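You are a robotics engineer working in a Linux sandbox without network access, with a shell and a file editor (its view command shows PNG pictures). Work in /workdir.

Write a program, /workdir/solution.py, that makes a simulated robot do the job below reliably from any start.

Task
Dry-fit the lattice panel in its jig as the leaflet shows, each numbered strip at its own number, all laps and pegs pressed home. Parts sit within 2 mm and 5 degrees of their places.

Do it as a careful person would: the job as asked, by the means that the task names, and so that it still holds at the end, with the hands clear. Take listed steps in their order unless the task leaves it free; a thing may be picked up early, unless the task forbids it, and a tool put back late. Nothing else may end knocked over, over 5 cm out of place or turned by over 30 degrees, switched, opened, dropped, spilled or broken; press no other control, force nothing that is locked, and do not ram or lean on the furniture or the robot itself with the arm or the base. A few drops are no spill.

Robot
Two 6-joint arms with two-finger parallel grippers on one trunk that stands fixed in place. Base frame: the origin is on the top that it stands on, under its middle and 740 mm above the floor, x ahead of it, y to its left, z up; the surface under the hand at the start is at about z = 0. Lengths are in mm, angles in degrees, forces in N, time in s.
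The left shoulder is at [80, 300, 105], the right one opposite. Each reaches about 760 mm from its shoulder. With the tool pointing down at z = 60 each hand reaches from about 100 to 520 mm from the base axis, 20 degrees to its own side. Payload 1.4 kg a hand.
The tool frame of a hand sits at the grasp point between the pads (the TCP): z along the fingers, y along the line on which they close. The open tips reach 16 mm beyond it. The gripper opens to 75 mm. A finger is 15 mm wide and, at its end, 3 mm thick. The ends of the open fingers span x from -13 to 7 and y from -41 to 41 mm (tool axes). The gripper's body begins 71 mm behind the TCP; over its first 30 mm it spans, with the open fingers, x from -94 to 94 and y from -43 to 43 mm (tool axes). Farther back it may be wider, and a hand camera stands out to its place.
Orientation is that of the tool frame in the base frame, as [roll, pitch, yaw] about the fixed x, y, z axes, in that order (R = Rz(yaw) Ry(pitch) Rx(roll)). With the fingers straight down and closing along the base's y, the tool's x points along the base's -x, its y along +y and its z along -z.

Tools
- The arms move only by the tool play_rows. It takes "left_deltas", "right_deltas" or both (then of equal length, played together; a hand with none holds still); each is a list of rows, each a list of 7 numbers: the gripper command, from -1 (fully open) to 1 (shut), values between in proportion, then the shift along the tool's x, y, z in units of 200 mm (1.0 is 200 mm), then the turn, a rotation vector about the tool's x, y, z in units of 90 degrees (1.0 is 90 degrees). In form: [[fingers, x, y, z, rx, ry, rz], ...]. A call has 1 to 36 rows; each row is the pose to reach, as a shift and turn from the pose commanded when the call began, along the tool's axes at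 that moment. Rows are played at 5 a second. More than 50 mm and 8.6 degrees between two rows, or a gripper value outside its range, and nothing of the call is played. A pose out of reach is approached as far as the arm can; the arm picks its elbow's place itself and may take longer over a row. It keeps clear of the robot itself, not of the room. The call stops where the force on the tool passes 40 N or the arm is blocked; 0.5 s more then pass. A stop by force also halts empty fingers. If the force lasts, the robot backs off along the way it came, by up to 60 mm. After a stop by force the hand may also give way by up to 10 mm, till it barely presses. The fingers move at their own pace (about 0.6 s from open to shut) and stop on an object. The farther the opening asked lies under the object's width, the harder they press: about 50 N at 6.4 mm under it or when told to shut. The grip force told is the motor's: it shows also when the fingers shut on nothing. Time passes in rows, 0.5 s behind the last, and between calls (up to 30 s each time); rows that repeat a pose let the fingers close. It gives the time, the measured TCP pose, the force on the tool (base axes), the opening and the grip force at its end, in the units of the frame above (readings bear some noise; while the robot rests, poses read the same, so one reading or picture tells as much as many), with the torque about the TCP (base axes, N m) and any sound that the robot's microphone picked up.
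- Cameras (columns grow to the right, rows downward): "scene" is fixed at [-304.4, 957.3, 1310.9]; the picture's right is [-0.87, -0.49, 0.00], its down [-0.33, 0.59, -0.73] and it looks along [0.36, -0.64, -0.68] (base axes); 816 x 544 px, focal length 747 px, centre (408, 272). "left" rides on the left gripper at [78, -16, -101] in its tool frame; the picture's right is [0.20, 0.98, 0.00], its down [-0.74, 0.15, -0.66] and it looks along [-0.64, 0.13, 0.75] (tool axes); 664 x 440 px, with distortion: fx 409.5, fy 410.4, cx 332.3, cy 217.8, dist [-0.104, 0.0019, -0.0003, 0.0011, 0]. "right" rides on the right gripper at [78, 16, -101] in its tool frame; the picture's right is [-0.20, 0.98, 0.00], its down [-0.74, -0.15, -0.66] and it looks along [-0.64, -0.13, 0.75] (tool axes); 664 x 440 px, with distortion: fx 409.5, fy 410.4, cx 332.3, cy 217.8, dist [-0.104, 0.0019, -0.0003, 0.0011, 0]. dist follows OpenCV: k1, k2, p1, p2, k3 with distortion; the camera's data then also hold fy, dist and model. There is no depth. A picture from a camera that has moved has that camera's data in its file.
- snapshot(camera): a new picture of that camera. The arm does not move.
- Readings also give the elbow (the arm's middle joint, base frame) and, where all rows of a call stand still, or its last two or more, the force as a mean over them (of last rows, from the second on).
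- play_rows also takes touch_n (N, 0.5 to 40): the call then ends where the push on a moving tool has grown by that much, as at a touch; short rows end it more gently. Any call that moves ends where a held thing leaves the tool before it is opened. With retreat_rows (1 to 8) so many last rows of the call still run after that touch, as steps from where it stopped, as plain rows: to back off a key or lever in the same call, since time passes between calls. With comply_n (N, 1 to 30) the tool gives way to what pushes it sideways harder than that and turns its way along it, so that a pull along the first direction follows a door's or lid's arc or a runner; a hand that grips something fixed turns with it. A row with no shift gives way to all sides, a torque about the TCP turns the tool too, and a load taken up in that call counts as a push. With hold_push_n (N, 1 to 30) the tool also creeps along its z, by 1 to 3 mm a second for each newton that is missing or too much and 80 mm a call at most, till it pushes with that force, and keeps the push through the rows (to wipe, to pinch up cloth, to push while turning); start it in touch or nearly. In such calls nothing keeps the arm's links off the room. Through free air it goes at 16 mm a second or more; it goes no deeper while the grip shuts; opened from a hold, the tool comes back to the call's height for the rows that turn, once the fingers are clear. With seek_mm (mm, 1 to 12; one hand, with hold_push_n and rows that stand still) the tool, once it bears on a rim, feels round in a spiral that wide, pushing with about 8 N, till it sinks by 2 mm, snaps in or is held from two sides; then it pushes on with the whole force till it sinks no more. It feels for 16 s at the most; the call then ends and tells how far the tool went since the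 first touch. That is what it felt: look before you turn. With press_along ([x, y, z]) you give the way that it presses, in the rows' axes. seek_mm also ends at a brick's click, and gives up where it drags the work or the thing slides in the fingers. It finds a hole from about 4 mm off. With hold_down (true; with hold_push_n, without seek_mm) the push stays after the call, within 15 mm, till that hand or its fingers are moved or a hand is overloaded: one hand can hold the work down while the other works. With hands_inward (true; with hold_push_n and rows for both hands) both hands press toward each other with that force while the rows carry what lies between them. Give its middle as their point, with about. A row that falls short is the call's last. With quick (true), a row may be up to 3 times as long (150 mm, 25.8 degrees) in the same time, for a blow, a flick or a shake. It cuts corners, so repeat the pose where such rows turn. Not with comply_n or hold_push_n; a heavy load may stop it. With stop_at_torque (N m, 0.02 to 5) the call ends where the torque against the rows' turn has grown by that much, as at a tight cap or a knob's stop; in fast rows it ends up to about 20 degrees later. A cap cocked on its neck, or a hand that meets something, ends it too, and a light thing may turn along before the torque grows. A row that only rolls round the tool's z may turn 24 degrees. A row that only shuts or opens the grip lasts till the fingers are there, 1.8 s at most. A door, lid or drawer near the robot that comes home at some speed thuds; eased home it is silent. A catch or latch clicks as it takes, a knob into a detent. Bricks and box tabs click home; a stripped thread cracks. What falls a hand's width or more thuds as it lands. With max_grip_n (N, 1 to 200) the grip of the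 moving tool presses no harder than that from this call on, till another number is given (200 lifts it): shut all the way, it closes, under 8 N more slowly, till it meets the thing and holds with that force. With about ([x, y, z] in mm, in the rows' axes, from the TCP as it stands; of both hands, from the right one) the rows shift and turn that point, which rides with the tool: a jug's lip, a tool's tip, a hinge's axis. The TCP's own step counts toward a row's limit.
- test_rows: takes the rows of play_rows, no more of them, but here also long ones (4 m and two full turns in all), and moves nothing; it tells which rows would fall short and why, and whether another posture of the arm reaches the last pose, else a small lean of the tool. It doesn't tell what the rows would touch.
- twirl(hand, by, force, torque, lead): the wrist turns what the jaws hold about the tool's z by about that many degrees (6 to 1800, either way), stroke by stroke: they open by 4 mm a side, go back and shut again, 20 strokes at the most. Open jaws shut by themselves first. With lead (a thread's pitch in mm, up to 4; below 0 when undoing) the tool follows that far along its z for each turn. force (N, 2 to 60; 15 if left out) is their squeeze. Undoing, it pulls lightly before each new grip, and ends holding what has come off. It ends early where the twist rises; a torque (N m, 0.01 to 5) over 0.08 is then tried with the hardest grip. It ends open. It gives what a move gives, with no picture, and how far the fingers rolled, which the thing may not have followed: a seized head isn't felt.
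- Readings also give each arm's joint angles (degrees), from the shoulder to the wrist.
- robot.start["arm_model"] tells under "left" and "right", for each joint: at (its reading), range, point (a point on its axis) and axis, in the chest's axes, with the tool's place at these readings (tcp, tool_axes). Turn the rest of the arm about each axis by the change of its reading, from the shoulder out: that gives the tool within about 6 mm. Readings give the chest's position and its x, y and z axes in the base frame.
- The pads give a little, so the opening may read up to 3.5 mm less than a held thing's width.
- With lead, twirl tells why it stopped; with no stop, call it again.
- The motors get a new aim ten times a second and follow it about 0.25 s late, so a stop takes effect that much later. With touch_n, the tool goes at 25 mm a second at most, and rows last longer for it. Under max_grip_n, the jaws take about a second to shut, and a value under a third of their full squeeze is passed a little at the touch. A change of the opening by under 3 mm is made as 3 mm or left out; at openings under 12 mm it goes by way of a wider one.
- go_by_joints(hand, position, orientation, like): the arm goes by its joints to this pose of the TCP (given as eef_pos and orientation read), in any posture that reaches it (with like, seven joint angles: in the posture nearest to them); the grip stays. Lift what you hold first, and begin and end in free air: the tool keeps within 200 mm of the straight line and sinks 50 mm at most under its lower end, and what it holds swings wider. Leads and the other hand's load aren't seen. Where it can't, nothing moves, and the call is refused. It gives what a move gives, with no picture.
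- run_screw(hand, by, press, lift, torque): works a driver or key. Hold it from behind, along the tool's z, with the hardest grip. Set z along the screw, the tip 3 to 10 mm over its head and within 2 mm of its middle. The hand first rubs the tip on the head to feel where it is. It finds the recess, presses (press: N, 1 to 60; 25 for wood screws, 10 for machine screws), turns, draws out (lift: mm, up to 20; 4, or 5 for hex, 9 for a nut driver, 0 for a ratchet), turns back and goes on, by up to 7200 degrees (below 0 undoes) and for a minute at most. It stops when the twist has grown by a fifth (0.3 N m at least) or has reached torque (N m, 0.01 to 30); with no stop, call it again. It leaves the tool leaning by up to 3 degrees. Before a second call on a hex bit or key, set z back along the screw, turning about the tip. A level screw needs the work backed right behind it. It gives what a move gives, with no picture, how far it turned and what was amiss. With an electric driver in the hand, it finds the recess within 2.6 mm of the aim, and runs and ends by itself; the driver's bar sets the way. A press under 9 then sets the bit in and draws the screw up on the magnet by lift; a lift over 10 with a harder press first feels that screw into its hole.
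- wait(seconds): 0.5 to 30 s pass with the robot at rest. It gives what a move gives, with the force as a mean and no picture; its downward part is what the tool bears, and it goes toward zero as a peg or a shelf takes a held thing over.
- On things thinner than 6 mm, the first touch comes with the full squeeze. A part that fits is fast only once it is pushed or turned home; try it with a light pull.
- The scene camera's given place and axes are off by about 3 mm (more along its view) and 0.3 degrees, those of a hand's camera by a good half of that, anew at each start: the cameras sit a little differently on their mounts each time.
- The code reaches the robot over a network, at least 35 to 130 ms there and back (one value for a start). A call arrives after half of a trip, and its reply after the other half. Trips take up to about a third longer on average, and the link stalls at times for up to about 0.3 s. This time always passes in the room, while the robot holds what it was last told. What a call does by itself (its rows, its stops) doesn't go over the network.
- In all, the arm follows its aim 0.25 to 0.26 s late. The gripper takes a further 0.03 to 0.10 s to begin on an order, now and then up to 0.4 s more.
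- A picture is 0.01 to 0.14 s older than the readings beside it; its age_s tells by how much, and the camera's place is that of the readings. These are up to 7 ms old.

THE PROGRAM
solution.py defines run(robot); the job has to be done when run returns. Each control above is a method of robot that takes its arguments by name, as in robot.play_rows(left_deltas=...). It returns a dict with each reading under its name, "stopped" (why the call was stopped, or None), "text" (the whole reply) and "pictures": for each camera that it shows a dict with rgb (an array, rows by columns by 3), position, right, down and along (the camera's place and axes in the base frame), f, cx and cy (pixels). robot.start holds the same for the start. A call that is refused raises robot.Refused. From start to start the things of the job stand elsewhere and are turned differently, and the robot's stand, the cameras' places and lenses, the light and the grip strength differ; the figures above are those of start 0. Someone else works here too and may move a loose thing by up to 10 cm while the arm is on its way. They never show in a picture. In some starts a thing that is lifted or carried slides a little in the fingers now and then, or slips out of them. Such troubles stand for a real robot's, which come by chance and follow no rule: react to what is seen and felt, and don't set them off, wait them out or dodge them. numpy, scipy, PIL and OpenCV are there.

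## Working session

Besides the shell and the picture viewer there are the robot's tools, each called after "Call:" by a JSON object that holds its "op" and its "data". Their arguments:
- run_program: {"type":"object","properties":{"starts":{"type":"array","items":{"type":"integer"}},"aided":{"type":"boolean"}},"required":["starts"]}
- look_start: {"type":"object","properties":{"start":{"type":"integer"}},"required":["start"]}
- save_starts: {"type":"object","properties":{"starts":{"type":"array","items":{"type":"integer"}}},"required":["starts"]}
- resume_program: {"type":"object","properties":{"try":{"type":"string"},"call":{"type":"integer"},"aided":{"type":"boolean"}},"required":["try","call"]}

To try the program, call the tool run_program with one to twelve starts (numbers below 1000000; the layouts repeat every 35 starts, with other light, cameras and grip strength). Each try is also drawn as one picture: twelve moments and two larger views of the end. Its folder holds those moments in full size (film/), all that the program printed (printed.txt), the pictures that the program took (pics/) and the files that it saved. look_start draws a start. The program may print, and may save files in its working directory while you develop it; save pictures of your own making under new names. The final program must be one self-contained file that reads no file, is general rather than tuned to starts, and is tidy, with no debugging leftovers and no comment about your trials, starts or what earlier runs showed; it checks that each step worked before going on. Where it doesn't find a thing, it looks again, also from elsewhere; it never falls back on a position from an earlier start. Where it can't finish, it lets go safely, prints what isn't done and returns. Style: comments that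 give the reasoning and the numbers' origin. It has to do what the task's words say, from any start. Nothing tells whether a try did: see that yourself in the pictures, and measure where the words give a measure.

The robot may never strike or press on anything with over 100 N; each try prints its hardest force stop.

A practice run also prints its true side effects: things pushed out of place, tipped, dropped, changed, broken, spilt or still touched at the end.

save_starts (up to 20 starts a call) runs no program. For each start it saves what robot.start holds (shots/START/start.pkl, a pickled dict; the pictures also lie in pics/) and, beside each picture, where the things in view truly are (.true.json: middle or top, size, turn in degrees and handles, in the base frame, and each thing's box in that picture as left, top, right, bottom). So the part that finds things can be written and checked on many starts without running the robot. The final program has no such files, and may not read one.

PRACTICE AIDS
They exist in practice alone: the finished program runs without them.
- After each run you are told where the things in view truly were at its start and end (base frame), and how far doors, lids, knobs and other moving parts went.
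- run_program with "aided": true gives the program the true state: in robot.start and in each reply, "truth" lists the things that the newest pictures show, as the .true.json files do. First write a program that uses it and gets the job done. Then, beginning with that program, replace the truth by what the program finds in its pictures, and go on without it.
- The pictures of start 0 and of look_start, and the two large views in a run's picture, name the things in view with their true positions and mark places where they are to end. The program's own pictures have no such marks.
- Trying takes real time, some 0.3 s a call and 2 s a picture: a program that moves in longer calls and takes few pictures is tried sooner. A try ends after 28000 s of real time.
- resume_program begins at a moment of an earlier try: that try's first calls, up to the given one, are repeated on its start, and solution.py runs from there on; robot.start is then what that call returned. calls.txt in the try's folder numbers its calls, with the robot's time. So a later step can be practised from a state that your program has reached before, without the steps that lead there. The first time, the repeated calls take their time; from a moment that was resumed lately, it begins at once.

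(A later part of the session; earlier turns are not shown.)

Call:
{"op": "run_program", "data": {"starts": [136,137,138,139,140,141,142,143,144,145]}}

```text
start 136: the program ran to its end; ended at 1435 s after 734 calls; force stops 0; side effects: none; picture: runs/054_start136/film.png
truly, at the start (base frame, mm): frame stile middle [360.0, -380.0, 8.0], turned 0.0 degrees; frame rail middle [88.0, -468.0, 8.0], turned -3.0 degrees; frame stile middle [512.0, -479.0, 8.0], turned -1.0 degrees; frame rail middle [250.0, -621.0, 8.0], turned 154.0 degrees; numbered cross strip middle [76.0, 87.0, 9.0], turned 102.0 degrees; numbered cross strip middle [253.0, 155.0, 16.0], turned -90.0 degrees; numbered cross strip middle [294.0, 155.0, 16.0], turned -90.0 degrees; numbered cross strip middle [335.0, 155.0, 16.0], turned -90.0 degrees; numbered cross strip middle [376.0, 155.0, 16.0], turned -90.0 degrees; numbered cross strip middle [417.0, 155.0, 16.0], turned -90.0 degrees; numbered cross strip middle [458.0, 155.0, 16.0], turned -90.0 degrees; long notched strip middle [461.0, -135.0, 16.0], turned -90.0 degrees; long notched strip middle [499.0, -135.0, 16.0], turned -90.0 degrees; corner peg middle [357.0, 270.0, 23.0], turned -90.0 degrees; corner peg middle [402.0, 270.0, 23.0], turned -90.0 degrees; star knob middle [360.0, 528.0, 12.0], turned -90.0 degrees
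truly, at the end (base frame, mm): frame stile middle [377.0, -135.0, 20.0], turned 90.0 degrees; frame stile middle [243.0, -135.0, 20.0], turned -90.0 degrees; frame rail middle [309.0, 22.0, 20.0], turned 180.0 degrees; numbered cross strip middle [309.0, -136.0, 21.0], turned 0.0 degrees; numbered cross strip middle [309.0, -28.0, 21.0], turned 0.0 degrees; numbered cross strip middle [309.0, -208.0, 21.0], turned 180.0 degrees; numbered cross strip middle [309.0, -100.0, 21.0], turned 0.0 degrees; numbered cross strip middle [309.0, -244.0, 21.0], turned 180.0 degrees; numbered cross strip middle [309.0, -64.0, 21.0], turned 0.0 degrees; numbered cross strip middle [309.0, -172.0, 21.0], turned 0.0 degrees; long notched strip middle [328.0, -135.0, 21.0], turned -90.0 degrees; long notched strip middle [292.0, -135.0, 21.0], turned -90.0 degrees; corner peg middle [377.0, 22.0, 30.0], turned -120.0 degrees; corner peg middle [242.0, 22.0, 30.0], turned -140.0 degrees; hold-down arm middle [255.0, 538.0, 16.0], turned -90.0 degrees; hold-down arm middle [255.0, 598.0, 16.0], turned -90.0 degrees
The panel is fitted.

start 137: the program ran to its end; ended at 1669 s after 809 calls; force stops 0; side effects: none; picture: runs/054_start137/film.png
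truly, at the start (base frame, mm): frame stile middle [417.0, -342.0, 8.0], turned 5.0 degrees; frame rail middle [122.0, -510.0, 8.0], turned 74.0 degrees; frame stile middle [515.0, -416.0, 8.0], turned -179.0 degrees; frame rail middle [308.0, -493.0, 8.0], turned -17.0 degrees; numbered cross strip middle [253.0, 205.0, 16.0], turned -90.0 degrees; numbered cross strip middle [294.0, 205.0, 16.0], turned -90.0 degrees; numbered cross strip middle [335.0, 205.0, 16.0], turned -90.0 degrees; numbered cross strip middle [376.0, 205.0, 16.0], turned -90.0 degrees; numbered cross strip middle [417.0, 205.0, 16.0], turned -90.0 degrees; numbered cross strip middle [458.0, 205.0, 16.0], turned -90.0 degrees; long notched strip middle [434.0, -140.0, 9.0], turned -89.0 degrees; long notched strip middle [499.0, -85.0, 16.0], turned -90.0 degrees; corner peg middle [267.0, 320.0, 23.0], turned -90.0 degrees; corner peg middle [312.0, 320.0, 23.0], turned -90.0 degrees; corner peg middle [357.0, 320.0, 23.0], turned -90.0 degrees; corner peg middle [402.0, 320.0, 23.0], turned -90.0 degrees
truly, at the end (base frame, mm): frame stile middle [377.0, -85.0, 20.0], turned 90.0 degrees; frame rail middle [310.0, 72.0, 20.0], turned -180.0 degrees; frame stile middle [243.0, -85.0, 20.0], turned -90.0 degrees; frame rail middle [310.0, -242.0, 20.0], turned 0.0 degrees; numbered cross strip middle [310.0, -85.0, 21.0], turned -180.0 degrees; numbered cross strip middle [310.0, 23.0, 21.0], turned 0.0 degrees; numbered cross strip middle [310.0, -157.0, 21.0], turned 0.0 degrees; numbered cross strip middle [310.0, -49.0, 21.0], turned 0.0 degrees; numbered cross strip middle [310.0, -193.0, 21.0], turned -180.0 degrees; numbered cross strip middle [310.0, -13.0, 21.0], turned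 0.0 degrees; numbered cross strip middle [310.0, -121.0, 21.0], turned 0.0 degrees; long notched strip middle [292.0, -85.0, 21.0], turned -90.0 degrees; long notched strip middle [328.0, -85.0, 21.0], turned -90.0 degrees; corner peg middle [243.0, 72.0, 30.0], turned -40.0 degrees; corner peg middle [377.0, -242.0, 30.0], turned -79.0 degrees; corner peg middle [377.0, 72.0, 30.0], turned -130.0 degrees
The panel is fitted.

start 138: the program ran to its end; ended at 1268 s after 738 calls; force stops 0; side effects: none; picture: runs/054_start138/film.png
truly, at the start (base frame, mm): frame stile middle [244.0, -125.0, 8.0], turned 173.0 degrees; frame rail middle [345.0, -339.0, 8.0], turned -3.0 degrees; frame stile middle [303.0, -202.0, 8.0], turned 2.0 degrees; frame rail middle [415.0, -283.0, 8.0], turned -1.0 degrees; numbered cross strip middle [135.0, 340.0, 9.0], turned 95.0 degrees; numbered cross strip middle [253.0, 405.0, 16.0], turned -90.0 degrees; numbered cross strip middle [294.0, 405.0, 16.0], turned -90.0 degrees; numbered cross strip middle [335.0, 405.0, 16.0], turned -90.0 degrees; numbered cross strip middle [376.0, 405.0, 16.0], turned -90.0 degrees; numbered cross strip middle [417.0, 405.0, 16.0], turned -90.0 degrees; numbered cross strip middle [458.0, 405.0, 16.0], turned -90.0 degrees; long notched strip middle [461.0, 115.0, 16.0], turned -90.0 degrees; long notched strip middle [499.0, 115.0, 16.0], turned -90.0 degrees; corner peg middle [267.0, 520.0, 23.0], turned -90.0 degrees; corner peg middle [312.0, 520.0, 23.0], turned -90.0 degrees; corner peg middle [357.0, 520.0, 23.0], turned -90.0 degrees
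truly, at the end (base frame, mm): frame stile middle [243.0, 115.0, 20.0], turned -90.0 degrees; frame rail middle [309.0, 272.0, 20.0], turned -180.0 degrees; numbered cross strip middle [135.0, 340.0, 9.0], turned 95.0 degrees; numbered cross strip middle [310.0, 223.0, 21.0], turned -180.0 degrees; numbered cross strip middle [309.0, 43.0, 21.0], turned -180.0 degrees; numbered cross strip middle [310.0, 151.0, 21.0], turned -180.0 degrees; numbered cross strip middle [310.0, 187.0, 21.0], turned -180.0 degrees; numbered cross strip middle [309.0, 79.0, 21.0], turned -180.0 degrees; long notched strip middle [461.0, 115.0, 16.0], turned -90.0 degrees; long notched strip middle [499.0, 115.0, 16.0], turned -90.0 degrees; corner peg middle [377.0, 272.0, 30.0], turned -139.0 degrees; corner peg middle [242.0, 272.0, 30.0], turned -110.0 degrees
Trying again, as the rail has caught on a stile.
Trying again, as the rail has caught on a stile.
Setback: the left arm fell short of its aim.
Setback: the left arm fell short of its aim.
Setback: the left arm fell short of its aim.
Setback: the left arm fell short of its aim.
Setback: the left arm fell short of its aim.
Setback: the left arm fell short of its aim.
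Setback: the left arm fell short of its aim.
Setback: the left arm fell short of its aim.
Setback: the left arm fell short of its aim.
Setback: the left arm fell short of its aim.
Setback: the left arm fell short of its aim.
Setback: the left arm fell short of its aim.
Setback: the left arm fell short of its aim.
Setback: the left arm fell short of its aim.
Giving up: the cross strips could not be fitted.
Not done: cross strip (4), long strip (far), long strip (near).

start 139: the program ran to its end; ended at 1470 s after 748 calls; force stops 0; side effects: none; picture: runs/054_start139/film.png
truly, at the start (base frame, mm): frame stile middle [360.0, -330.0, 8.0], turned 0.0 degrees; frame rail middle [178.0, -456.0, 8.0], turned -103.0 degrees; frame stile middle [462.0, -584.0, 8.0], turned -164.0 degrees; frame rail middle [443.0, -429.0, 8.0], turned -171.0 degrees; numbered cross strip middle [120.0, 55.0, 9.0], turned 159.0 degrees; numbered cross strip middle [253.0, 205.0, 16.0], turned -90.0 degrees; numbered cross strip middle [294.0, 205.0, 16.0], turned -90.0 degrees; numbered cross strip middle [335.0, 205.0, 16.0], turned -90.0 degrees; numbered cross strip middle [376.0, 205.0, 16.0], turned -90.0 degrees; numbered cross strip middle [417.0, 205.0, 16.0], turned -90.0 degrees; numbered cross strip middle [458.0, 205.0, 16.0], turned -90.0 degrees; long notched strip middle [461.0, -85.0, 16.0], turned -90.0 degrees; long notched strip middle [499.0, -85.0, 16.0], turned -90.0 degrees; corner peg middle [267.0, 320.0, 23.0], turned -90.0 degrees; corner peg middle [312.0, 320.0, 23.0], turned -90.0 degrees; corner peg middle [357.0, 320.0, 23.0], turned -90.0 degrees
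truly, at the end (base frame, mm): frame stile middle [377.0, -85.0, 20.0], turned 90.0 degrees; frame rail middle [309.0, -242.0, 20.0], turned 0.0 degrees; frame stile middle [243.0, -85.0, 20.0], turned -90.0 degrees; frame rail middle [310.0, 72.0, 20.0], turned -180.0 degrees; numbered cross strip middle [310.0, -85.0, 21.0], turned -180.0 degrees; numbered cross strip middle [310.0, 23.0, 21.0], turned 0.0 degrees; numbered cross strip middle [310.0, -157.0, 21.0], turned 0.0 degrees; numbered cross strip middle [310.0, -49.0, 21.0], turned 0.0 degrees; numbered cross strip middle [310.0, -193.0, 21.0], turned -180.0 degrees; numbered cross strip middle [310.0, -13.0, 21.0], turned 0.0 degrees; numbered cross strip middle [310.0, -121.0, 21.0], turned 0.0 degrees; long notched strip middle [328.0, -85.0, 21.0], turned -90.0 degrees; long notched strip middle [292.0, -85.0, 21.0], turned -90.0 degrees; corner peg middle [243.0, 72.0, 30.0], turned -150.0 degrees; corner peg middle [376.0, -242.0, 30.0], turned 116.0 degrees; corner peg middle [377.0, 72.0, 30.0], turned -130.0 degrees
The panel is fitted.

start 140: the program ran to its end; ended at 1505 s after 792 calls; force stops 1, the hardest at 40 N; side effects: none; picture: runs/054_start140/film.png
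truly, at the start (base frame, mm): frame stile middle [369.0, -467.0, 8.0], turned 3.0 degrees; frame rail middle [231.0, -585.0, 8.0], turned 168.0 degrees; frame stile middle [518.0, -535.0, 8.0], turned 0.0 degrees; frame rail middle [445.0, -674.0, 8.0], turned -120.0 degrees; numbered cross strip middle [96.0, 164.0, 9.0], turned 19.0 degrees; numbered cross strip middle [253.0, 105.0, 16.0], turned -90.0 degrees; numbered cross strip middle [294.0, 105.0, 16.0], turned -90.0 degrees; numbered cross strip middle [335.0, 105.0, 16.0], turned -90.0 degrees; numbered cross strip middle [376.0, 105.0, 16.0], turned -90.0 degrees; numbered cross strip middle [434.0, 194.0, 9.0], turned 174.0 degrees; numbered cross strip middle [458.0, 105.0, 16.0], turned -90.0 degrees; long notched strip middle [461.0, -185.0, 16.0], turned -90.0 degrees; long notched strip middle [499.0, -185.0, 16.0], turned -90.0 degrees; corner peg middle [267.0, 220.0, 23.0], turned -90.0 degrees; corner peg middle [312.0, 220.0, 23.0], turned -90.0 degrees; corner peg middle [357.0, 220.0, 23.0], turned -90.0 degrees
truly, at the end (base frame, mm): frame stile middle [377.0, -185.0, 20.0], turned 90.0 degrees; frame rail middle [309.0, -342.0, 20.0], turned 0.0 degrees; frame stile middle [243.0, -185.0, 20.0], turned -90.0 degrees; frame rail middle [310.0, -28.0, 20.0], turned -180.0 degrees; numbered cross strip middle [310.0, -185.0, 21.0], turned 0.0 degrees; numbered cross strip middle [310.0, -77.0, 21.0], turned 180.0 degrees; numbered cross strip middle [309.0, -257.0, 21.0], turned 180.0 degrees; numbered cross strip middle [310.0, -149.0, 21.0], turned 180.0 degrees; numbered cross strip middle [309.0, -293.0, 21.0], turned 180.0 degrees; numbered cross strip middle [310.0, -113.0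, 21.0], turned 180.0 degrees; numbered cross strip middle [309.0, -221.0, 21.0], turned 180.0 degrees; long notched strip middle [328.0, -185.0, 21.0], turned -90.0 degrees; long notched strip middle [292.0, -185.0, 21.0], turned -90.0 degrees; corner peg middle [376.0, -342.0, 30.0], turned -145.0 degrees; corner peg middle [242.0, -342.0, 30.0], turned 150.0 degrees; corner peg middle [377.0, -28.0, 30.0], turned -130.0 degrees
The panel is fitted.

start 141: the program ran to its end; ended at 1454 s after 750 calls; force stops 0; side effects: none; picture: runs/054_start141/film.png
truly, at the start (base frame, mm): frame stile middle [321.0, -109.0, 8.0], turned -1.0 degrees; frame rail middle [284.0, -330.0, 8.0], turned 71.0 degrees; frame stile middle [358.0, -179.0, 8.0], turned 2.0 degrees; frame rail middle [463.0, -299.0, 8.0], turned 35.0 degrees; numbered cross strip middle [139.0, 462.0, 9.0], turned -165.0 degrees; numbered cross strip middle [253.0, 405.0, 16.0], turned -90.0 degrees; numbered cross strip middle [294.0, 405.0, 16.0], turned -90.0 degrees; numbered cross strip middle [335.0, 405.0, 16.0], turned -90.0 degrees; numbered cross strip middle [376.0, 405.0, 16.0], turned -90.0 degrees; numbered cross strip middle [417.0, 405.0, 16.0], turned -90.0 degrees; numbered cross strip middle [458.0, 405.0, 16.0], turned -90.0 degrees; long notched strip middle [461.0, 115.0, 16.0], turned -90.0 degrees; long notched strip middle [499.0, 115.0, 16.0], turned -90.0 degrees; corner peg middle [267.0, 520.0, 23.0], turned -90.0 degrees; corner peg middle [312.0, 520.0, 23.0], turned -90.0 degrees; corner peg middle [357.0, 520.0, 23.0], turned -90.0 degrees
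truly, at the end (base frame, mm): frame stile middle [243.0, 115.0, 20.0], turned -90.0 degrees; frame rail middle [310.0, 272.0, 20.0], turned -180.0 degrees; frame stile middle [377.0, 115.0, 20.0], turned 90.0 degrees; frame rail middle [310.0, -42.0, 20.0], turned 0.0 degrees; numbered cross strip middle [310.0, 115.0, 21.0], turned -180.0 degrees; numbered cross strip middle [310.0, 223.0, 21.0], turned -180.0 degrees; numbered cross strip middle [310.0, 43.0, 21.0], turned -180.0 degrees; numbered cross strip middle [310.0, 151.0, 21.0], turned -180.0 degrees; numbered cross strip middle [310.0, 7.0, 21.0], turned -180.0 degrees; numbered cross strip middle [310.0, 187.0, 21.0], turned -180.0 degrees; numbered cross strip middle [310.0, 79.0, 21.0], turned -180.0 degrees; long notched strip middle [328.0, 115.0, 21.0], turned -90.0 degrees; long notched strip middle [292.0, 115.0, 21.0], turned -90.0 degrees; corner peg middle [242.0, -41.0, 30.0], turned 171.0 degrees; corner peg middle [377.0, 273.0, 30.0], turned -130.0 degrees; corner peg middle [243.0, 272.0, 30.0], turned -119.0 degrees
Setback: the rail is not where it was.
The panel is fitted.

start 142: the program ran to its end; ended at 1713 s after 863 calls; force stops 0; side effects: none; picture: runs/054_start142/film.png
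truly, at the start (base frame, mm): frame stile middle [250.0, -419.0, 8.0], turned 1.0 degrees; frame rail middle [316.0, -583.0, 8.0], turned 27.0 degrees; frame stile middle [372.0, -472.0, 8.0], turned 0.0 degrees; frame rail middle [567.0, -577.0, 8.0], turned -131.0 degrees; numbered cross strip middle [128.0, 120.0, 9.0], turned -46.0 degrees; numbered cross strip middle [253.0, 105.0, 16.0], turned -90.0 degrees; numbered cross strip middle [294.0, 105.0, 16.0], turned -90.0 degrees; numbered cross strip middle [335.0, 105.0, 16.0], turned -90.0 degrees; numbered cross strip middle [376.0, 105.0, 16.0], turned -90.0 degrees; numbered cross strip middle [417.0, 105.0, 16.0], turned -90.0 degrees; numbered cross strip middle [458.0, 105.0, 16.0], turned -90.0 degrees; long notched strip middle [461.0, -185.0, 16.0], turned -90.0 degrees; long notched strip middle [499.0, -185.0, 16.0], turned -90.0 degrees; corner peg middle [267.0, 220.0, 23.0], turned -90.0 degrees; corner peg middle [312.0, 220.0, 23.0], turned -90.0 degrees; corner peg middle [357.0, 220.0, 23.0], turned -90.0 degrees
truly, at the end (base frame, mm): frame stile middle [377.0, -185.0, 20.0], turned 90.0 degrees; frame rail middle [309.0, -342.0, 20.0], turned 0.0 degrees; frame stile middle [243.0, -185.0, 20.0], turned -90.0 degrees; frame rail middle [310.0, -28.0, 20.0], turned 180.0 degrees; numbered cross strip middle [309.0, -185.0, 21.0], turned 180.0 degrees; numbered cross strip middle [310.0, -77.0, 21.0], turned 180.0 degrees; numbered cross strip middle [309.0, -257.0, 21.0], turned 180.0 degrees; numbered cross strip middle [310.0, -149.0, 21.0], turned 180.0 degrees; numbered cross strip middle [309.0, -293.0, 21.0], turned 180.0 degrees; numbered cross strip middle [310.0, -113.0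, 21.0], turned 0.0 degrees; numbered cross strip middle [309.0, -221.0, 21.0], turned 180.0 degrees; long notched strip middle [328.0, -185.0, 21.0], turned -90.0 degrees; long notched strip middle [292.0, -185.0, 21.0], turned -90.0 degrees; corner peg middle [376.0, -342.0, 30.0], turned -140.0 degrees; corner peg middle [243.0, -342.0, 30.0], turned 153.0 degrees; corner peg middle [243.0, -28.0, 30.0], turned -140.0 degrees
Trying again, as the rail has caught on a stile.
Setback: the peg is stuck 13 mm over its place.
The panel is fitted.

start 143: the program ran to its end; ended at 1555 s after 813 calls; force stops 0; side effects: none; picture: runs/054_start143/film.png
truly, at the start (base frame, mm): frame stile middle [321.0, -219.0, 8.0], turned -5.0 degrees; frame rail middle [352.0, -410.0, 8.0], turned 60.0 degrees; frame stile middle [346.0, -291.0, 8.0], turned -2.0 degrees; frame rail middle [513.0, -419.0, 8.0], turned -45.0 degrees; numbered cross strip middle [147.0, 181.0, 9.0], turned -69.0 degrees; numbered cross strip middle [253.0, 305.0, 16.0], turned -90.0 degrees; numbered cross strip middle [310.0, 222.0, 9.0], turned 6.0 degrees; numbered cross strip middle [335.0, 305.0, 16.0], turned -90.0 degrees; numbered cross strip middle [376.0, 305.0, 16.0], turned -90.0 degrees; numbered cross strip middle [417.0, 305.0, 16.0], turned -90.0 degrees; numbered cross strip middle [458.0, 305.0, 16.0], turned -90.0 degrees; long notched strip middle [461.0, 15.0, 16.0], turned -90.0 degrees; long notched strip middle [499.0, 15.0, 16.0], turned -90.0 degrees; corner peg middle [267.0, 420.0, 23.0], turned -90.0 degrees; corner peg middle [312.0, 420.0, 23.0], turned -90.0 degrees; corner peg middle [357.0, 420.0, 23.0], turned -90.0 degrees
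truly, at the end (base frame, mm): frame stile middle [243.0, 15.0, 20.0], turned -90.0 degrees; frame rail middle [310.0, -142.0, 20.0], turned 0.0 degrees; frame stile middle [377.0, 15.0, 20.0], turned 90.0 degrees; frame rail middle [309.0, 172.0, 20.0], turned 180.0 degrees; numbered cross strip middle [310.0, 15.0, 21.0], turned 0.0 degrees; numbered cross strip middle [309.0, 123.0, 21.0], turned 180.0 degrees; numbered cross strip middle [310.0, -57.0, 21.0], turned 0.0 degrees; numbered cross strip middle [310.0, 51.0, 21.0], turned 0.0 degrees; numbered cross strip middle [310.0, -93.0, 21.0], turned 180.0 degrees; numbered cross strip middle [310.0, 87.0, 21.0], turned 0.0 degrees; numbered cross strip middle [310.0, -21.0, 21.0], turned 180.0 degrees; long notched strip middle [328.0, 15.0, 21.0], turned -90.0 degrees; long notched strip middle [292.0, 15.0, 21.0], turned -90.0 degrees; corner peg middle [242.0, 172.0, 30.0], turned -150.0 degrees; corner peg middle [376.0, 172.0, 30.0], turned -141.0 degrees; corner peg middle [243.0, -142.0, 30.0], turned -179.0 degrees
The panel is fitted.

start 144: the program ran to its end; ended at 1527 s after 806 calls; force stops 0; side effects: none; picture: runs/054_start144/film.png
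truly, at the start (base frame, mm): frame stile middle [170.0, -106.0, 8.0], turned -2.0 degrees; frame rail middle [228.0, -333.0, 8.0], turned 129.0 degrees; frame stile middle [298.0, -176.0, 8.0], turned -176.0 degrees; frame rail middle [381.0, -292.0, 8.0], turned 137.0 degrees; numbered cross strip middle [126.0, 455.0, 9.0], turned 129.0 degrees; numbered cross strip middle [253.0, 405.0, 16.0], turned -90.0 degrees; numbered cross strip middle [294.0, 405.0, 16.0], turned -90.0 degrees; numbered cross strip middle [335.0, 405.0, 16.0], turned -90.0 degrees; numbered cross strip middle [376.0, 405.0, 16.0], turned -90.0 degrees; numbered cross strip middle [417.0, 405.0, 16.0], turned -90.0 degrees; numbered cross strip middle [590.0, 442.0, 9.0], turned -89.0 degrees; long notched strip middle [461.0, 115.0, 16.0], turned -90.0 degrees; long notched strip middle [499.0, 115.0, 16.0], turned -90.0 degrees; corner peg middle [267.0, 520.0, 23.0], turned -90.0 degrees; corner peg middle [312.0, 520.0, 23.0], turned -90.0 degrees; corner peg middle [357.0, 520.0, 23.0], turned -90.0 degrees
truly, at the end (base frame, mm): frame stile middle [377.0, 115.0, 20.0], turned 90.0 degrees; frame rail middle [310.0, -42.0, 20.0], turned 0.0 degrees; frame stile middle [243.0, 115.0, 20.0], turned -90.0 degrees; frame rail middle [310.0, 272.0, 20.0], turned -180.0 degrees; numbered cross strip middle [310.0, 116.0, 21.0], turned 0.0 degrees; numbered cross strip middle [310.0, 224.0, 21.0], turned -180.0 degrees; numbered cross strip middle [310.0, 44.0, 21.0], turned -180.0 degrees; numbered cross strip middle [310.0, 152.0, 21.0], turned -180.0 degrees; numbered cross strip middle [310.0, 8.0, 21.0], turned -180.0 degrees; numbered cross strip middle [310.0, 188.0,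 21.0], turned -180.0 degrees; numbered cross strip middle [310.0, 80.0, 21.0], turned 0.0 degrees; long notched strip middle [328.0, 115.0, 21.0], turned -90.0 degrees; long notched strip middle [292.0, 115.0, 21.0], turned -90.0 degrees; corner peg middle [377.0, -42.0, 30.0], turned 169.0 degrees; corner peg middle [377.0, 272.0, 30.0], turned -139.0 degrees; corner peg middle [242.0, 272.0, 30.0], turned -110.0 degrees
Trying again, as the rail has caught on a stile.
Setback: the cross strip is not where it was.
The panel is fitted.

start 145: the program ran to its end; ended at 1491 s after 758 calls; force stops 0; side effects: none; picture: runs/054_start145/film.png
truly, at the start (base frame, mm): frame stile middle [247.0, -68.0, 8.0], turned -4.0 degrees; frame rail middle [263.0, -264.0, 8.0], turned -179.0 degrees; frame stile middle [195.0, -154.0, 8.0], turned 4.0 degrees; frame rail middle [429.0, -311.0, 8.0], turned 126.0 degrees; numbered cross strip middle [-18.0, 485.0, 9.0], turned 52.0 degrees; numbered cross strip middle [203.0, 455.0, 16.0], turned -90.0 degrees; numbered cross strip middle [244.0, 455.0, 16.0], turned -90.0 degrees; numbered cross strip middle [285.0, 455.0, 16.0], turned -90.0 degrees; numbered cross strip middle [315.0, 538.0, 9.0], turned 173.0 degrees; numbered cross strip middle [367.0, 455.0, 16.0], turned -90.0 degrees; numbered cross strip middle [408.0, 455.0, 16.0], turned -90.0 degrees; long notched strip middle [411.0, 165.0, 16.0], turned -90.0 degrees; long notched strip middle [449.0, 165.0, 16.0], turned -90.0 degrees; corner peg middle [217.0, 570.0, 23.0], turned -90.0 degrees; corner peg middle [262.0, 570.0, 23.0], turned -90.0 degrees; corner peg middle [307.0, 570.0, 23.0], turned -90.0 degrees
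truly, at the end (base frame, mm): frame stile middle [327.0, 165.0, 20.0], turned 90.0 degrees; frame rail middle [260.0, 8.0, 20.0], turned 0.0 degrees; frame stile middle [193.0, 165.0, 20.0], turned -90.0 degrees; frame rail middle [260.0, 322.0, 20.0], turned 180.0 degrees; numbered cross strip middle [260.0, 165.0, 21.0], turned 0.0 degrees; numbered cross strip middle [260.0, 273.0, 21.0], turned -180.0 degrees; numbered cross strip middle [260.0, 93.0, 21.0], turned -180.0 degrees; numbered cross strip middle [260.0, 201.0, 21.0], turned -180.0 degrees; numbered cross strip middle [260.0, 57.0, 21.0], turned -180.0 degrees; numbered cross strip middle [260.0, 237.0, 21.0], turned -180.0 degrees; numbered cross strip middle [260.0, 129.0, 21.0], turned -180.0 degrees; long notched strip middle [278.0, 165.0, 21.0], turned -90.0 degrees; long notched strip middle [242.0, 165.0, 21.0], turned -90.0 degrees; corner peg middle [327.0, 8.0, 30.0], turned 163.0 degrees; corner peg middle [193.0, 8.0, 30.0], turned 158.0 degrees; corner peg middle [327.0, 322.0, 30.0], turned -142.0 degrees
Trying again, as the left arm fell short of its aim.
The panel is fitted.
```

```bash
cd /workdir
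cat dev/keep.sh; for s in 138 140 145; do mkdir -p keep/054_start$s; cp -r runs/054_start$s/* keep/054_start$s/; done; ls runs/054_start138; grep -n -i 'stop' runs/054_start140/calls.txt | cut -c1-300 | head; tail -120 runs/054_start138/calls.txt | cut -c1-200 | head -70; cat dev/pegs.py
```

```text
#!/bin/bash
# hard-links a run's pictures to keep/, which survives restarts; with -r puts them back
cd /workdir
if [ "$1" = -r ]; then for d in keep/*; do b=$(basename $d); [ -d runs/$b/pics ] || cp -al $d runs/$b/pics; done; exit; fi
mkdir -p keep; for d in runs/$1*; do b=$(basename $d); [ -d keep/$b ] || cp -al $d/pics keep/$b; done; du -sh keep
calls.txt
film
film.png
pics
printed.txt
solution.py
619 1119.7 s play_rows
620 1120.7 s play_rows
621 1121.8 s play_rows
622 1123.8 s play_rows
623 1124.8 s play_rows
624 1126.0 s play_rows
625 1131.7 s play_rows
626 1132.5 s go_by_joints
627 1132.5 s snapshot
628 1134.0 s play_rows
629 1135.4 s play_rows
630 1137.0 s play_rows
631 1138.2 s play_rows
632 1138.9 s go_by_joints
633 1139.9 s play_rows
634 1142.1 s play_rows
635 1143.6 s play_rows
636 1144.3 s go_by_joints
637 1144.4 s snapshot
638 1145.9 s play_rows
639 1147.3 s play_rows
640 1148.8 s play_rows
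641 1149.8 s play_rows
642 1150.6 s go_by_joints
643 1151.6 s play_rows
644 1153.8 s play_rows
645 1155.3 s play_rows
646 1156.0 s go_by_joints
647 1156.1 s snapshot
648 1157.6 s play_rows
649 1159.0 s play_rows
650 1160.5 s play_rows
651 1161.7 s play_rows
652 1162.5 s go_by_joints
653 1163.5 s play_rows
654 1165.6 s play_rows
655 1167.1 s play_rows
656 1167.9 s go_by_joints
657 1167.9 s snapshot
658 1169.4 s play_rows
659 1170.8 s play_rows
660 1172.4 s play_rows
661 1173.3 s play_rows
662 1174.1 s go_by_joints
663 1175.1 s play_rows
664 1177.3 s play_rows
665 1178.8 s play_rows
666 1179.6 s go_by_joints
667 1179.7 s snapshot
668 1181.2 s play_rows
669 1182.5 s play_rows
670 1184.1 s play_rows
671 1185.3 s play_rows
672 1186.1 s go_by_joints
673 1187.0 s play_rows
674 1189.2 s play_rows
675 1191.2 s play_rows
676 1191.9 s go_by_joints
677 1192.0 s snapshot
678 1193.5 s play_rows
679 1194.9 s play_rows
680 1196.3 s play_rows
681 1197.4 s play_rows
682 1198.2 s go_by_joints
683 1199.2 s play_rows
684 1201.3 s play_rows
685 1203.3 s play_rows
686 1204.1 s go_by_joints
687 1204.1 s snapshot
688 1205.6 s play_rows
# usage: pegs.py RUN -> tmp/a.png : for each start the 4 pegs in the latest picture that shows them, with the nominal top marked
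exec(open('/workdir/dev/lib.py').read())
def pic(f):
    p=json.load(open(f[:-3]+'json')); p['rgb']=cv2.imread(f)[...,::-1].copy(); return View(p)
ims=[]
for d in sorted(glob.glob('/workdir/runs/%s_*'%sys.argv[1]),key=lambda d:int(d.split('start')[1])):
    fs=sorted(glob.glob(d+'/pics/*.png'),key=lambda f:int(os.path.basename(f).split('_')[0]))
    hands=[f for f in fs if 'scene' not in f and '/000_' not in f]
    if len(hands)<60: continue
    base=inv(find_jig(pic([f for f in fs if 'scene' in f][1])))
    roots={s:shift(60,300*k,105) for s,k in SIDES.items()}
    cal={s:Calibration(base@roots[s],MOUNTS[s]) for s in SIDES}
    frame=[(st.kind.shape,T) for st in STEPS[:2] for T in st.places.values()]
    pegs=[(PEG.shape,T) for T in CORNERS]
    def anchor(f,marks,others):
        s='left' if 'left' in f else 'right'; v=pic(f); c=cal[s]
        q=joints(inv(roots[s])@v.told@inv(MOUNTS[s])); cam,doubt=c.expect(q,np.zeros(6)); v.camera=cam
        v.hand=[(gripper_shape(12),cam@inv(c.mount))]
        fit=Fit(v,marks,others+[LEAFLET]+v.hand,cam,doubt*(4 if len(c.sightings)>1 else 1))
        if fit.share>.45 and fit.count>(80 if c.sightings else 200):
            v.camera=cam@inv(twist(fit.x)); c.learn(q,np.zeros(6),v.camera,fit.information); return v
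    for f in hands[:12]: anchor(f,FIXTURE,STOCK)
    best={}
    for age,f in enumerate(hands[::-1][:60]):
        if len(best)==4 and min(b[0] for b in best.values())>.9-age/100: break
        v=anchor(f,FIXTURE+frame,pegs)
        if v is None: continue
        for k,T in enumerate(CORNERS):
            P=apply(T,[(0,0,16),(0,0,35),(0,0,45),(9,9,35),(-9,-9,35),(9,-9,35),(-9,9,35)]); xy,dep=v.project(P)
            if not v.inside(xy,8).all() or dep.min()<50 or (cast(v.camera,v.hand,xy)[0]<dep).any(): continue
            px=v.pixel(xy); q=norm(px[1]-px[0])/19
            if q-age/60>best.get(k,(-9,))[0]: best[k]=(q-age/60,v,os.path.basename(f)[:3])
    for k,T in enumerate(CORNERS):
        im=np.zeros((170,150,3),'u1')
        if k in best:
            _,v,n=best[k]; c=T[:3,3]+(0,0,27); z=c-v.camera[:3,3]; z/=norm(z); x=np.cross(z,(0,0,1)); x/=norm(x); y=np.cross(z,x)
            S=4.5; u,w=np.meshgrid((np.arange(150)-75)/S,(np.arange(170)-85)/S)
            im=np.ascontiguousarray(v.sample(v.rgb,v.project(c+u[...,None]*x+w[...,None]*y)[0])[...,::-1])
            im=(im*200/np.percentile(im,98)).clip(0,255).astype('u1')
            eye=v.camera[:3,3]; D=norm(c-eye)
            for p in (T[:3,3]+(0,0,35),):
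                r=(p-eye); r=r*D/(r@z); yy=int(round(85+r@y*S))
                cv2.line(im,(30,yy),(48,yy),(0,255,0)); cv2.line(im,(102,yy),(120,yy),(0,255,0))
            cv2.putText(im,'%s #%s'%(d.split('start')[1],n),(2,12),0,.42,(255,255,255))
        ims.append(im)
mont(ims,8)
```

View /workdir/runs/054_start138/film.png

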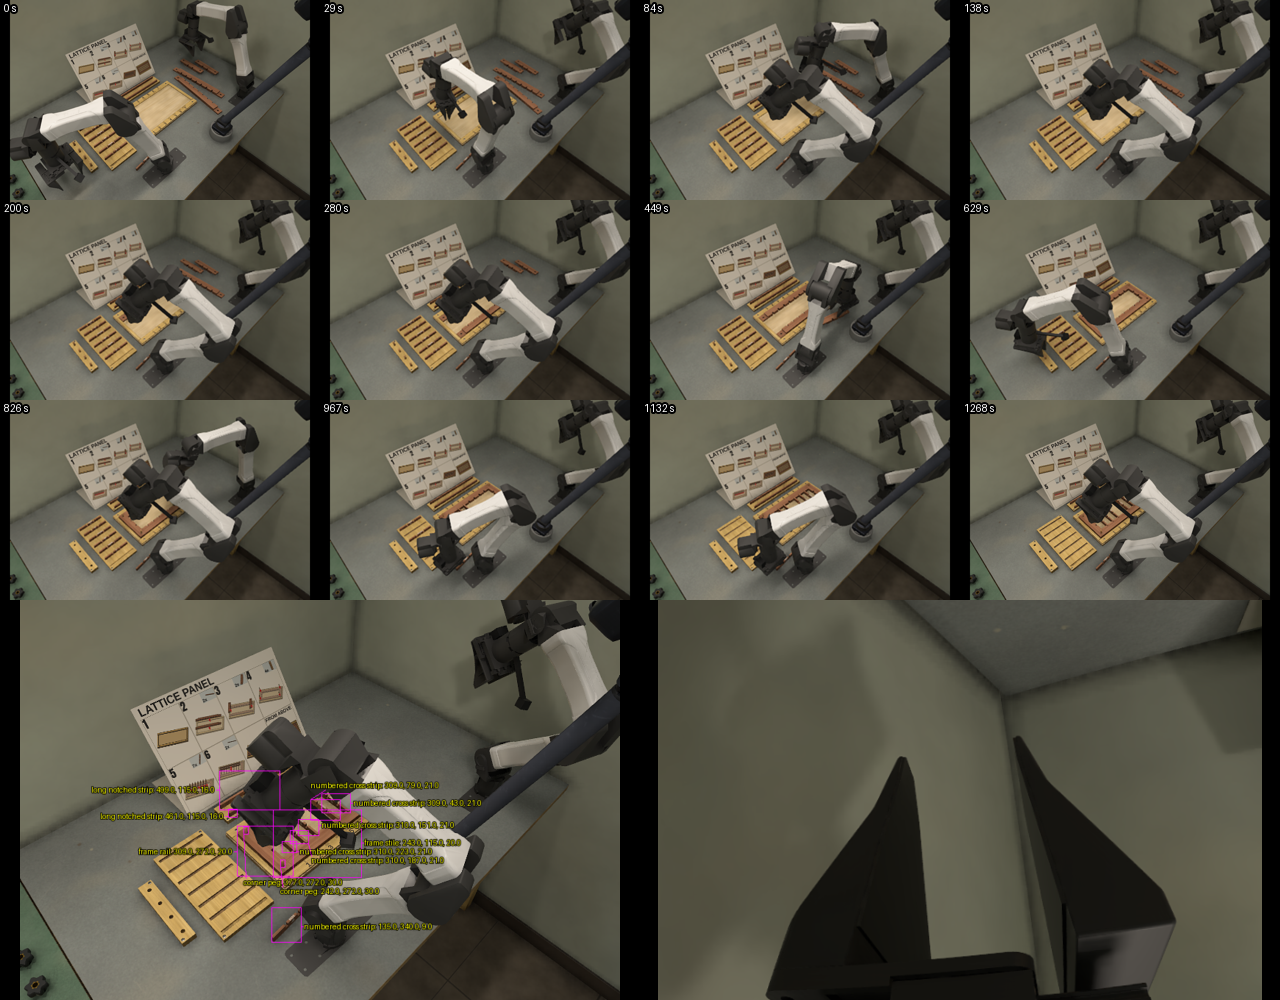

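```bash
cd /workdir && cat src/f_planning.py; cat dev/lib.py | head -60; ls runs/054_start138/pics | grep png | tail -32 | tr '\n' ' '; cat dev/dbg.py
```

```text
# ------------------------------------------------------------------------------------------------
# Planning: room for the arm, ways through it, places to look from, and grasps
# ------------------------------------------------------------------------------------------------

SWAY = np.array([1, 1, .8, .5, .5, .4])  # how much a degree of each joint moves things about


class Space:
    """The obstacles for one arm."""

    def __init__(self, arm, blocks):
        self.arm = arm
        frames, self.halves, self.radii = (np.array(a) for a in zip(*blocks))
        self.frames = inv(frames)

    def distance(self, points):
        """From each point (N x 3) to the nearest obstacle."""
        nearest = np.full(len(points), 200.)
        low, high = points.min(0), points.max(0)
        middles = apply(self.frames, [(low + high) / 2])[:, 0]
        close = (norm(np.maximum(np.abs(middles) - self.halves, 0), axis=1) - self.radii
                 < norm(high - low) / 2 + 120)
        for frame, half, radius in zip(self.frames[close], self.halves[close], self.radii[close]):
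            beyond = np.abs(points @ frame[:3, :3].T + frame[:3, 3]) - half
            deepest = np.maximum(np.maximum(beyond[:, 0], beyond[:, 1]), beyond[:, 2])
            outside = np.maximum(beyond, 0)
            away = np.sqrt(np.einsum('ij,ij->i', outside, outside)) + np.minimum(deepest, 0)
            nearest = np.minimum(nearest, away - radius)
        return nearest

    def clearance(self, q, opening, load=None):
        """The least gap around arm, hand and load (kind, pose in the tool), for stacked q."""
        true = self.arm.calibration.true_joints(q)
        frames = [self.arm.calibration.root @ T for T in links(true)]
        hand = hand_balls(self.arm.side, opening)
        if load:
            hand = np.vstack([hand, part_balls(*load)])
        groups = [(frames[5], hand)] + [(frames[k], np.array(b)) for k, b in LINK_BALLS.items()]
        least = np.full(len(q), 200.)
        for frame, balls in groups:
            middles = apply(frame, balls[:, :3])
            gaps = self.distance(middles.reshape(-1, 3)).reshape(len(q), -1) - balls[:, 3]
            least = np.minimum(least, gaps.min(1))
        if load:
            least = np.minimum(least, own_room(true, part_balls(*load), (42, 48, 48)))
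        # What the robot allows has a margin in it already.
        as_read, as_is = self.arm.allowance(np.stack([q, true]), opening)
        return np.minimum(least, 1.5 * np.minimum(as_read - 2, as_is + 3))

    def route(self, goal, opening, load, margin):
        """Waypoints from where the arm is to goal; None if no way is found."""
        ends = np.array([self.arm.plan, goal])
        end_tools, end_gaps = links(ends)[-1], self.clearance(ends, opening, load)
        if end_gaps[1] < 0:
            return None

        def walk(a, b):
            """The postures from a toward b as far as they have room, and whether that is all."""
            q = np.linspace(a, b, int(np.abs(b - a) @ SWAY / 2) + 3)
            # The full margin can't be had at ends that lie close to something; it is built up.
            away = norm(links(q)[-1][:, None, :3, 3] - end_tools[:, :3, 3], axis=2)
            needed = np.minimum((np.minimum(end_gaps, margin) - 1 + .08 * away).min(1), margin)
            roomy = self.clearance(q, opening, load) >= needed
            return q[:max(roomy.argmin(), 1)] if not roomy.all() else q, roomy.all()

        def ways():
            """Straight, over the top, folded up, and along random trees grown from both ends."""
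            yield list(ends)
            for height in (30, 60, 90, 120):
                yield [ends[0], *(raised(q, height) for q in ends), goal]
            yield [ends[0], *(folded(q) for q in ends), goal]
            trees = [[ends[0]]], [[goal]]
            for attempt in range(400):
                own, other = trees[attempt % 2], trees[1 - attempt % 2]
                branch = own[-1 - int(len(own) * RANDOM.random() ** 2)]
                q = branch[-1]
                lures = raised(q, 150), folded(q), other[0][0]
                aim = q + RANDOM.random() * (lures[RANDOM.integers(3)] - q) \
                    + RANDOM.normal(0, RANDOM.uniform(1, 10), 6) / SWAY ** 2
                steps = walk(q, aim.clip(LOWEST + 3, HIGHEST - 3))[0]
                if len(steps) > 3:
                    own.append(branch + [steps[-2]])
                    nearest = min(other, key=lambda each: np.abs(each[-1] - steps[-2]) @ SWAY)
                    if walk(steps[-2], nearest[-1])[1]:
                        yield (own[-1] + nearest[::-1])[::1 - 2 * (attempt % 2)]

        for way in ways():
            if all(walk(a, b)[1] for a, b in zip(way, way[1:])):
                for k in list(range(len(way) - 2, 0, -1)):
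                    if walk(way[k - 1], way[k + 1])[1]:
                        del way[k]
                return way[1:]
        return None


def raised(q, height):
    """The posture with the wrist so much higher, drawn in where the reach runs out."""
    tool = links(q)[-1]
    inward = -tool[:3, 3] * (1, 1, 0) / norm(tool[:2, 3])
    trials = joints(pose((0, 0, height) + np.arange(0, 200, 10)[:, None] * inward) @ tool)
    usable = trials[:, 2] > LOWEST[2] + 3
    return trials[usable.argmax()].clip(LOWEST + 3, HIGHEST - 3) if usable.any() else q


def folded(q):
    """The parked posture, swung and rolled like q."""
    return np.r_[q[0], PARKED[1:5], q[5]]


def part_balls(kind, T):
    """Balls (x, y, z, radius) that fill a part."""
    kind, T = kind.upright, T @ kind.origin
    if kind is PEG:
        return np.c_[apply(T, [(0, 0, z) for z in np.linspace(4, 31, 5)]), np.full(5, 4.5)]
    xs = np.linspace(-1, 1, int(kind.length / 14)) * (kind.length / 2 - 6)
    ys, zs, radius = ((-8, 8), (8,), 9.5) if kind.width > kind.height else ((0,), (5, 13), 6)
    middles = list(itertools.product(xs, ys, zs))
    return np.c_[apply(T, middles), np.full(len(middles), radius)]


def viewpoints(arm, view, points, distances, opening, merit):
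    """Postures that show some points, and how well: not hidden, near, from a direction of merit."""
    count = 5000
    targets = points[RANDOM.choice(len(points), count)].astype(float)
    targets[::2] = points.mean(0)
    root = arm.calibration.root
    swing = np.degrees(np.arctan2(*(targets[:, :2] - root[:2, 3]).T[::-1]))
    tools = (turn(Z, swing + RANDOM.uniform(-150, 150, count))
             @ turn(X, RANDOM.normal(0, 15, count))
             @ DOWN @ turn(Y, RANDOM.uniform(-35, 35, count)))
    cameras = tools @ arm.calibration.mount
    rays = np.c_[RANDOM.uniform(-.5, .5, count), RANDOM.uniform(-.4, 0, count), np.ones(count)]
    rays *= RANDOM.uniform(*distances, count)[:, None] / norm(rays, axis=1, keepdims=True)
    cameras[:, :3, 3] = targets - (cameras[:, :3, :3] @ rays[..., None])[..., 0]
    q = arm.solve(cameras @ inv(arm.calibration.mount))
    keep = np.flatnonzero(leeway(q) > 5)[:500]
    q, cameras = q[keep], cameras[keep]

    local = apply(inv(cameras), points)
    xy = local[..., :2] / np.maximum(local[..., 2:], 1)
    step = 8
    rays = view.grid(step)
    hand = [(gripper_shape(opening + 4), up(inv(arm.calibration.mount), 1000))]
    hidden = (cast(shift(z=1000), hand, rays.reshape(-1, 2))[3] == 0).reshape(rays.shape[:2])
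    column, row = np.moveaxis((view.pixel(xy) / step).round().astype(int), -1, 0)
    seen = view.inside(xy, 20) & ~hidden[row.clip(0, len(hidden) - 1),
                                         column.clip(0, hidden.shape[1] - 1)]
    distance = norm(local, axis=2)
    sights = (cameras[:, None, :3, 3] - points) / distance[..., None]
    return q, (seen * merit(sights) * (1.2 * distances[1] / distance).clip(0, 1) ** 3).mean(1)


def grasps(kind):
    """Tool poses on an upright part, and what speaks against each.

    The fingers close across the part. They may lean along it: leaning outward adds reach.
    """
    tools, costs = [], []
    depths = (kind.depth, 5.5) if kind in (CROSS, LONG) else (kind.depth,)
    for hold, lean, flip, depth in itertools.product(kind.holds, range(-30, 41, 10), kind.flips,
                                                     depths):
        tool = turn(Z, flip) @ DOWN @ turn(Y, -lean)
        tips = apply(tool, TIPS)
        # The middle of the pads' contact with the part goes to the hold.
        contact = tips[:, 0].mean() + tool[0, 2] / tool[2, 2] * depth / 2
        tools.append(shift(hold - contact, 0, kind.height - depth - tips[:, 2].min()) @ tool)
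        costs.append((lean / 20) ** 2 + (hold / 40) ** 2 + 1.5 * (kind.depth - depth))
    return np.array(tools), np.array(costs)


def odd_grasps(kind, yaw):
    """The same for a part in a tight spot: anywhere along it, and tilted across it, too."""
    span = kind.span(turn(Z, yaw))
    along = .4 * (kind.length + kind.width - span)
    least = 5.5 if kind is LYING_PEG else 4  # the fingers would ride up over its round top
    hold, lean, tilt, depth = RANDOM.uniform((-along, -40, -30, least), (along, 45, 30, kind.depth),
                                             (4000, 4)).T
    tilt *= RANDOM.random(len(tilt))
    tools = turn(X, tilt) @ DOWN @ turn(Y, -lean)
    x, y, z = apply(tools, TIPS).T
    tools = (turn(Z, yaw + RANDOM.choice(kind.flips, len(tools)))
             @ shift(hold - x.mean(0), -y.mean(0), kind.height - depth - z.min(0)) @ tools)
    # One finger is higher than the other, and its lowest corner may lie beyond the part's end.
    beyond = (np.abs(hold - x.mean(0) + np.choose(z.argmin(0), x)) - along + 2).clip(0)
    depth -= span / 2 * np.abs(tools[:, Z, Y]) + beyond * np.abs(np.tan(np.radians(lean)))
    costs = (lean / 20) ** 2 + (tilt / 10) ** 2 + 3 * (hold / along) ** 2 + 2 * (kind.depth - depth)
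    return tools[depth > least][:600], costs[depth > least][:600]


def squared(held):
    """A tool pose on a part, once the pads have rolled the part to lie flat on them."""
    pinch, closing = pose((held @ shift(z=TIP - 3))[:3, 3]), held[:3, Y]
    roll = np.degrees(np.arcsin(np.cross(closing, unit(closing * (1, 1, 0)))))
    return pinch @ twist(np.r_[0, 0, 0, roll]) @ inv(pinch) @ held


HOVER = 32  # lifts a part out of any rack or notch with 15 mm to spare


def strain(arm, tools):
    """What speaks against working at these tool poses; inf if they are out of reach."""
    q = arm.solve(np.stack([tools, up(tools, HOVER + 4)]))
    room = leeway(q).min(0)
    return np.where(room > 3, 12 / np.maximum(room, 3), np.inf), q[0]


import glob, pickle, json, sys, time, os
for _f in sorted(glob.glob('/workdir/src/[a-z]_*.py')): exec(compile(open(_f).read(),_f,'exec'))
np.set_printoptions(precision=2, suppress=True, linewidth=200)
JIG=pickle.load(open('/workdir/tmp/jig.pkl','rb'))
def draw(view,fits,scale=2,rot=True):
    im=cv2.resize(view.rgb[...,::-1].astype('u1'),None,fx=scale,fy=scale,interpolation=cv2.INTER_CUBIC)
    for f in fits:
        if not f.count: continue
        for p,w in zip(view.pixel(f.edges.xy),f.weights):
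            cv2.circle(im,tuple(np.rint(((p+.5)*scale-.5)*16).astype(int)),18,(0,255,0) if w>.4 else (0,200,255) if w>.1 else (255,0,255),-1,cv2.LINE_AA,4)
    return cv2.rotate(im,cv2.ROTATE_180) if rot else im
def mont(ims,cols,out='/workdir/tmp/a.png'):
    h=max(i.shape[0] for i in ims); w=max(i.shape[1] for i in ims)
    ims=[cv2.copyMakeBorder(i,0,h-i.shape[0],0,w-i.shape[1],0) for i in ims]
    while len(ims)%cols: ims.append(np.zeros_like(ims[0]))
    cv2.imwrite(out,np.vstack([np.hstack(ims[i:i+cols]) for i in range(0,len(ims),cols)]))
def load_run(d):
    """looks with their views"""
    d=sorted(glob.glob('/workdir/runs/%s*'%d))[0]
    L=pickle.load(open(d+'/looks.pkl','rb'))
    fs=[f for f in sorted(glob.glob(d+'/pics/*.png'),key=lambda f:int(os.path.basename(f).split('_')[0])) if 'scene' not in f and not os.path.basename(f).startswith('000')]
    fs=fs[len(fs)-len(L):] if len(fs)>len(L) else fs
    for l,f in zip(L,fs): l['file']=f
    return L
KIND={k.name:k for k in KINDS}
def view_of(l):
    p=json.load(open(l['file'][:-3]+'json')); p['rgb']=cv2.imread(l['file'])[...,::-1].copy()
    v=View(p); v.camera=l['camera']; v.grey=l['grey']
    hand=[(gripper_shape(l['gap']),pose())]
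    if l['load']: hand.append((KIND[l['load'][0]].shape,l['load'][1]))
    v.hand=[(s,v.camera@inv(l['mount'])@T) for s,T in hand]
    return v
493_left.png 500_left.png 504_left.png 519_left.png 526_left.png 529_left.png 545_left.png 552_left.png 555_left.png 571_left.png 581_left.png 588_left.png 591_left.png 608_left.png 618_left.png 625_left.png 628_left.png 644_left.png 654_left.png 661_left.png 664_left.png 680_left.png 690_left.png 700_left.png 710_left.png 720_left.png 731_left.png 741_left.png 751_left.png 761_left.png 771_left.png 781_left.png 

# ---- dev only ----
import pickle, time, traceback, io, glob, os
np.set_printoptions(precision=2, suppress=True, linewidth=200)
class Spy:
    def __init__(s, robot): s.r=robot; s.start=robot.start; s.Refused=robot.Refused; s.n=0; s.pics=0; s.truth=None; s.clock=0; s.rows=[]
    def __getattr__(s, name):
        def call(**kw):
            s.n+=1; rep=getattr(s.r,name)(**kw); s.last=rep; s.clock=rep.get('clock',s.clock)
            CALLS.append((s.n,name,kw,{k:v for k,v in rep.items() if k not in ('pictures','text','truth')}))
            if name=='snapshot': s.pics+=1; s.truth=rep.get('truth')
            odd=[l for l in rep['text'].split('\n') if l.strip() and not l.startswith(('left_','right_','chest','clock','left j','right j'))]
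            if name!='snapshot' and (rep.get('stopped') or any(w in rep['text'] for w in ('out of reach','sound','heard','click','thud')) or 'seek_mm' in kw): print('  !',s.n,odd)
            return rep
        return call
SPY=[None]; CALLS=[]; PLAYS=[]
_play=Arm.play
def play(self,aims):
    try: _play(self,aims)
    finally: PLAYS.append(dict(n=SPY[0].n,side=self.side,aims=np.array(aims),q=self.q,plan=self.plan,force=self.force,joints=np.array(SPY[0].last[self.side+'_joint angles']),pos=np.array(SPY[0].last[self.side+'_eef_pos']),load=bool(self.load)))
Arm.play=play
def trace(*a):
    flush()
    if TRACE: print('   ',SPY[0].n,*[round(float(x),2) if isinstance(x,(float,np.floating)) else x for x in a])
TRACE=True
LOOKS=[]
_Fit=Fit
class Fit(_Fit):
    last=None
    def __init__(s,*a): super().__init__(*a); Fit.last=s
_look=Workshop.look
def look(self,arm):
    v=_look(self,arm); f=Fit.last
    if VERBOSE or (f.count>50 and not v.anchored): print('    %d look'%self.robot.n,arm.side,f.x,round(f.share,2),f.count)
    LOOKS.append(dict(n=self.robot.n,side=arm.side,camera=v.camera,q=arm.q,aim=arm.aim,heading=arm.heading,gap=arm.gap,anchored=v.anchored,info=f.information,mount=arm.calibration.mount,load=arm.load and (arm.load[0].kind.name,arm.load[1]),grey=v.grey,
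        parts=[(STANCES.index(p.kind),p.pose,p.fitted) for p in self.parts],truth=self.robot.truth,base=self.base))
    return v
Workshop.look=look
VERBOSE=False
def listing(w):
    for p in w.parts: print('  ',p.kind.name,None if p.pose is None else untwist(p.pose),p.number or '','fitted' if p.fitted else '')
def dump(): pickle.dump(LOOKS,open('looks.pkl','wb')); pickle.dump((CALLS,PLAYS),open('calls.pkl','wb'))
# checkpoints
def _cls(): return {c.__name__:c for c in globals().values() if isinstance(c,type) and c.__module__==Part.__module__}
def save(w):
    names=_cls()
    class P(pickle.Pickler):
        def persistent_id(s,o):
            if isinstance(o,Kind): return ('kind',STANCES.index(o))
            if isinstance(o,Shape) and any(o is k.shape for k in KINDS): return ('shape',[k.shape for k in KINDS].index(o))
            if isinstance(o,np.ndarray) and any(o is T for _,T in STOCK): return ('slot',[o is T for _,T in STOCK].index(True))
            if isinstance(o,Spy): return ('robot',)
            if isinstance(o,type) and o.__name__ in names: return ('class',o.__name__)
    keep={}
    for k,v in w.views.items():
        keep[k]=dict(v.__dict__)
        for a in ('rgb','ycc','hue'): v.__dict__.pop(a,None)
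        v.hand=[]
    b=w.__dict__.pop('begin',None)
    with open('ck_%d.pkl'%w.robot.n,'wb') as f: P(f).dump(w)
    for k,v in w.views.items(): v.__dict__.update(keep[k])
def load(robot,run,n):
    names=_cls(); spy=Spy(robot); spy.n=n; SPY[0]=spy
    class U(pickle.Unpickler):
        def persistent_load(s,p): return (STANCES[p[1]] if isinstance(p[1],int) else {k.name:k for k in KINDS}[p[1]]) if p[0]=='kind' else KINDS[p[1]].shape if p[0]=='shape' else STOCK[p[1]][1] if p[0]=='slot' else spy if p[0]=='robot' else names[p[1]]
    return U(open(sorted(glob.glob('/workdir/runs/%s*/ck_%d.pkl'%(run,n)))[0],'rb')).load()
def fresh(robot,cls):
    SPY[0]=Spy(robot); return cls(SPY[0])
```

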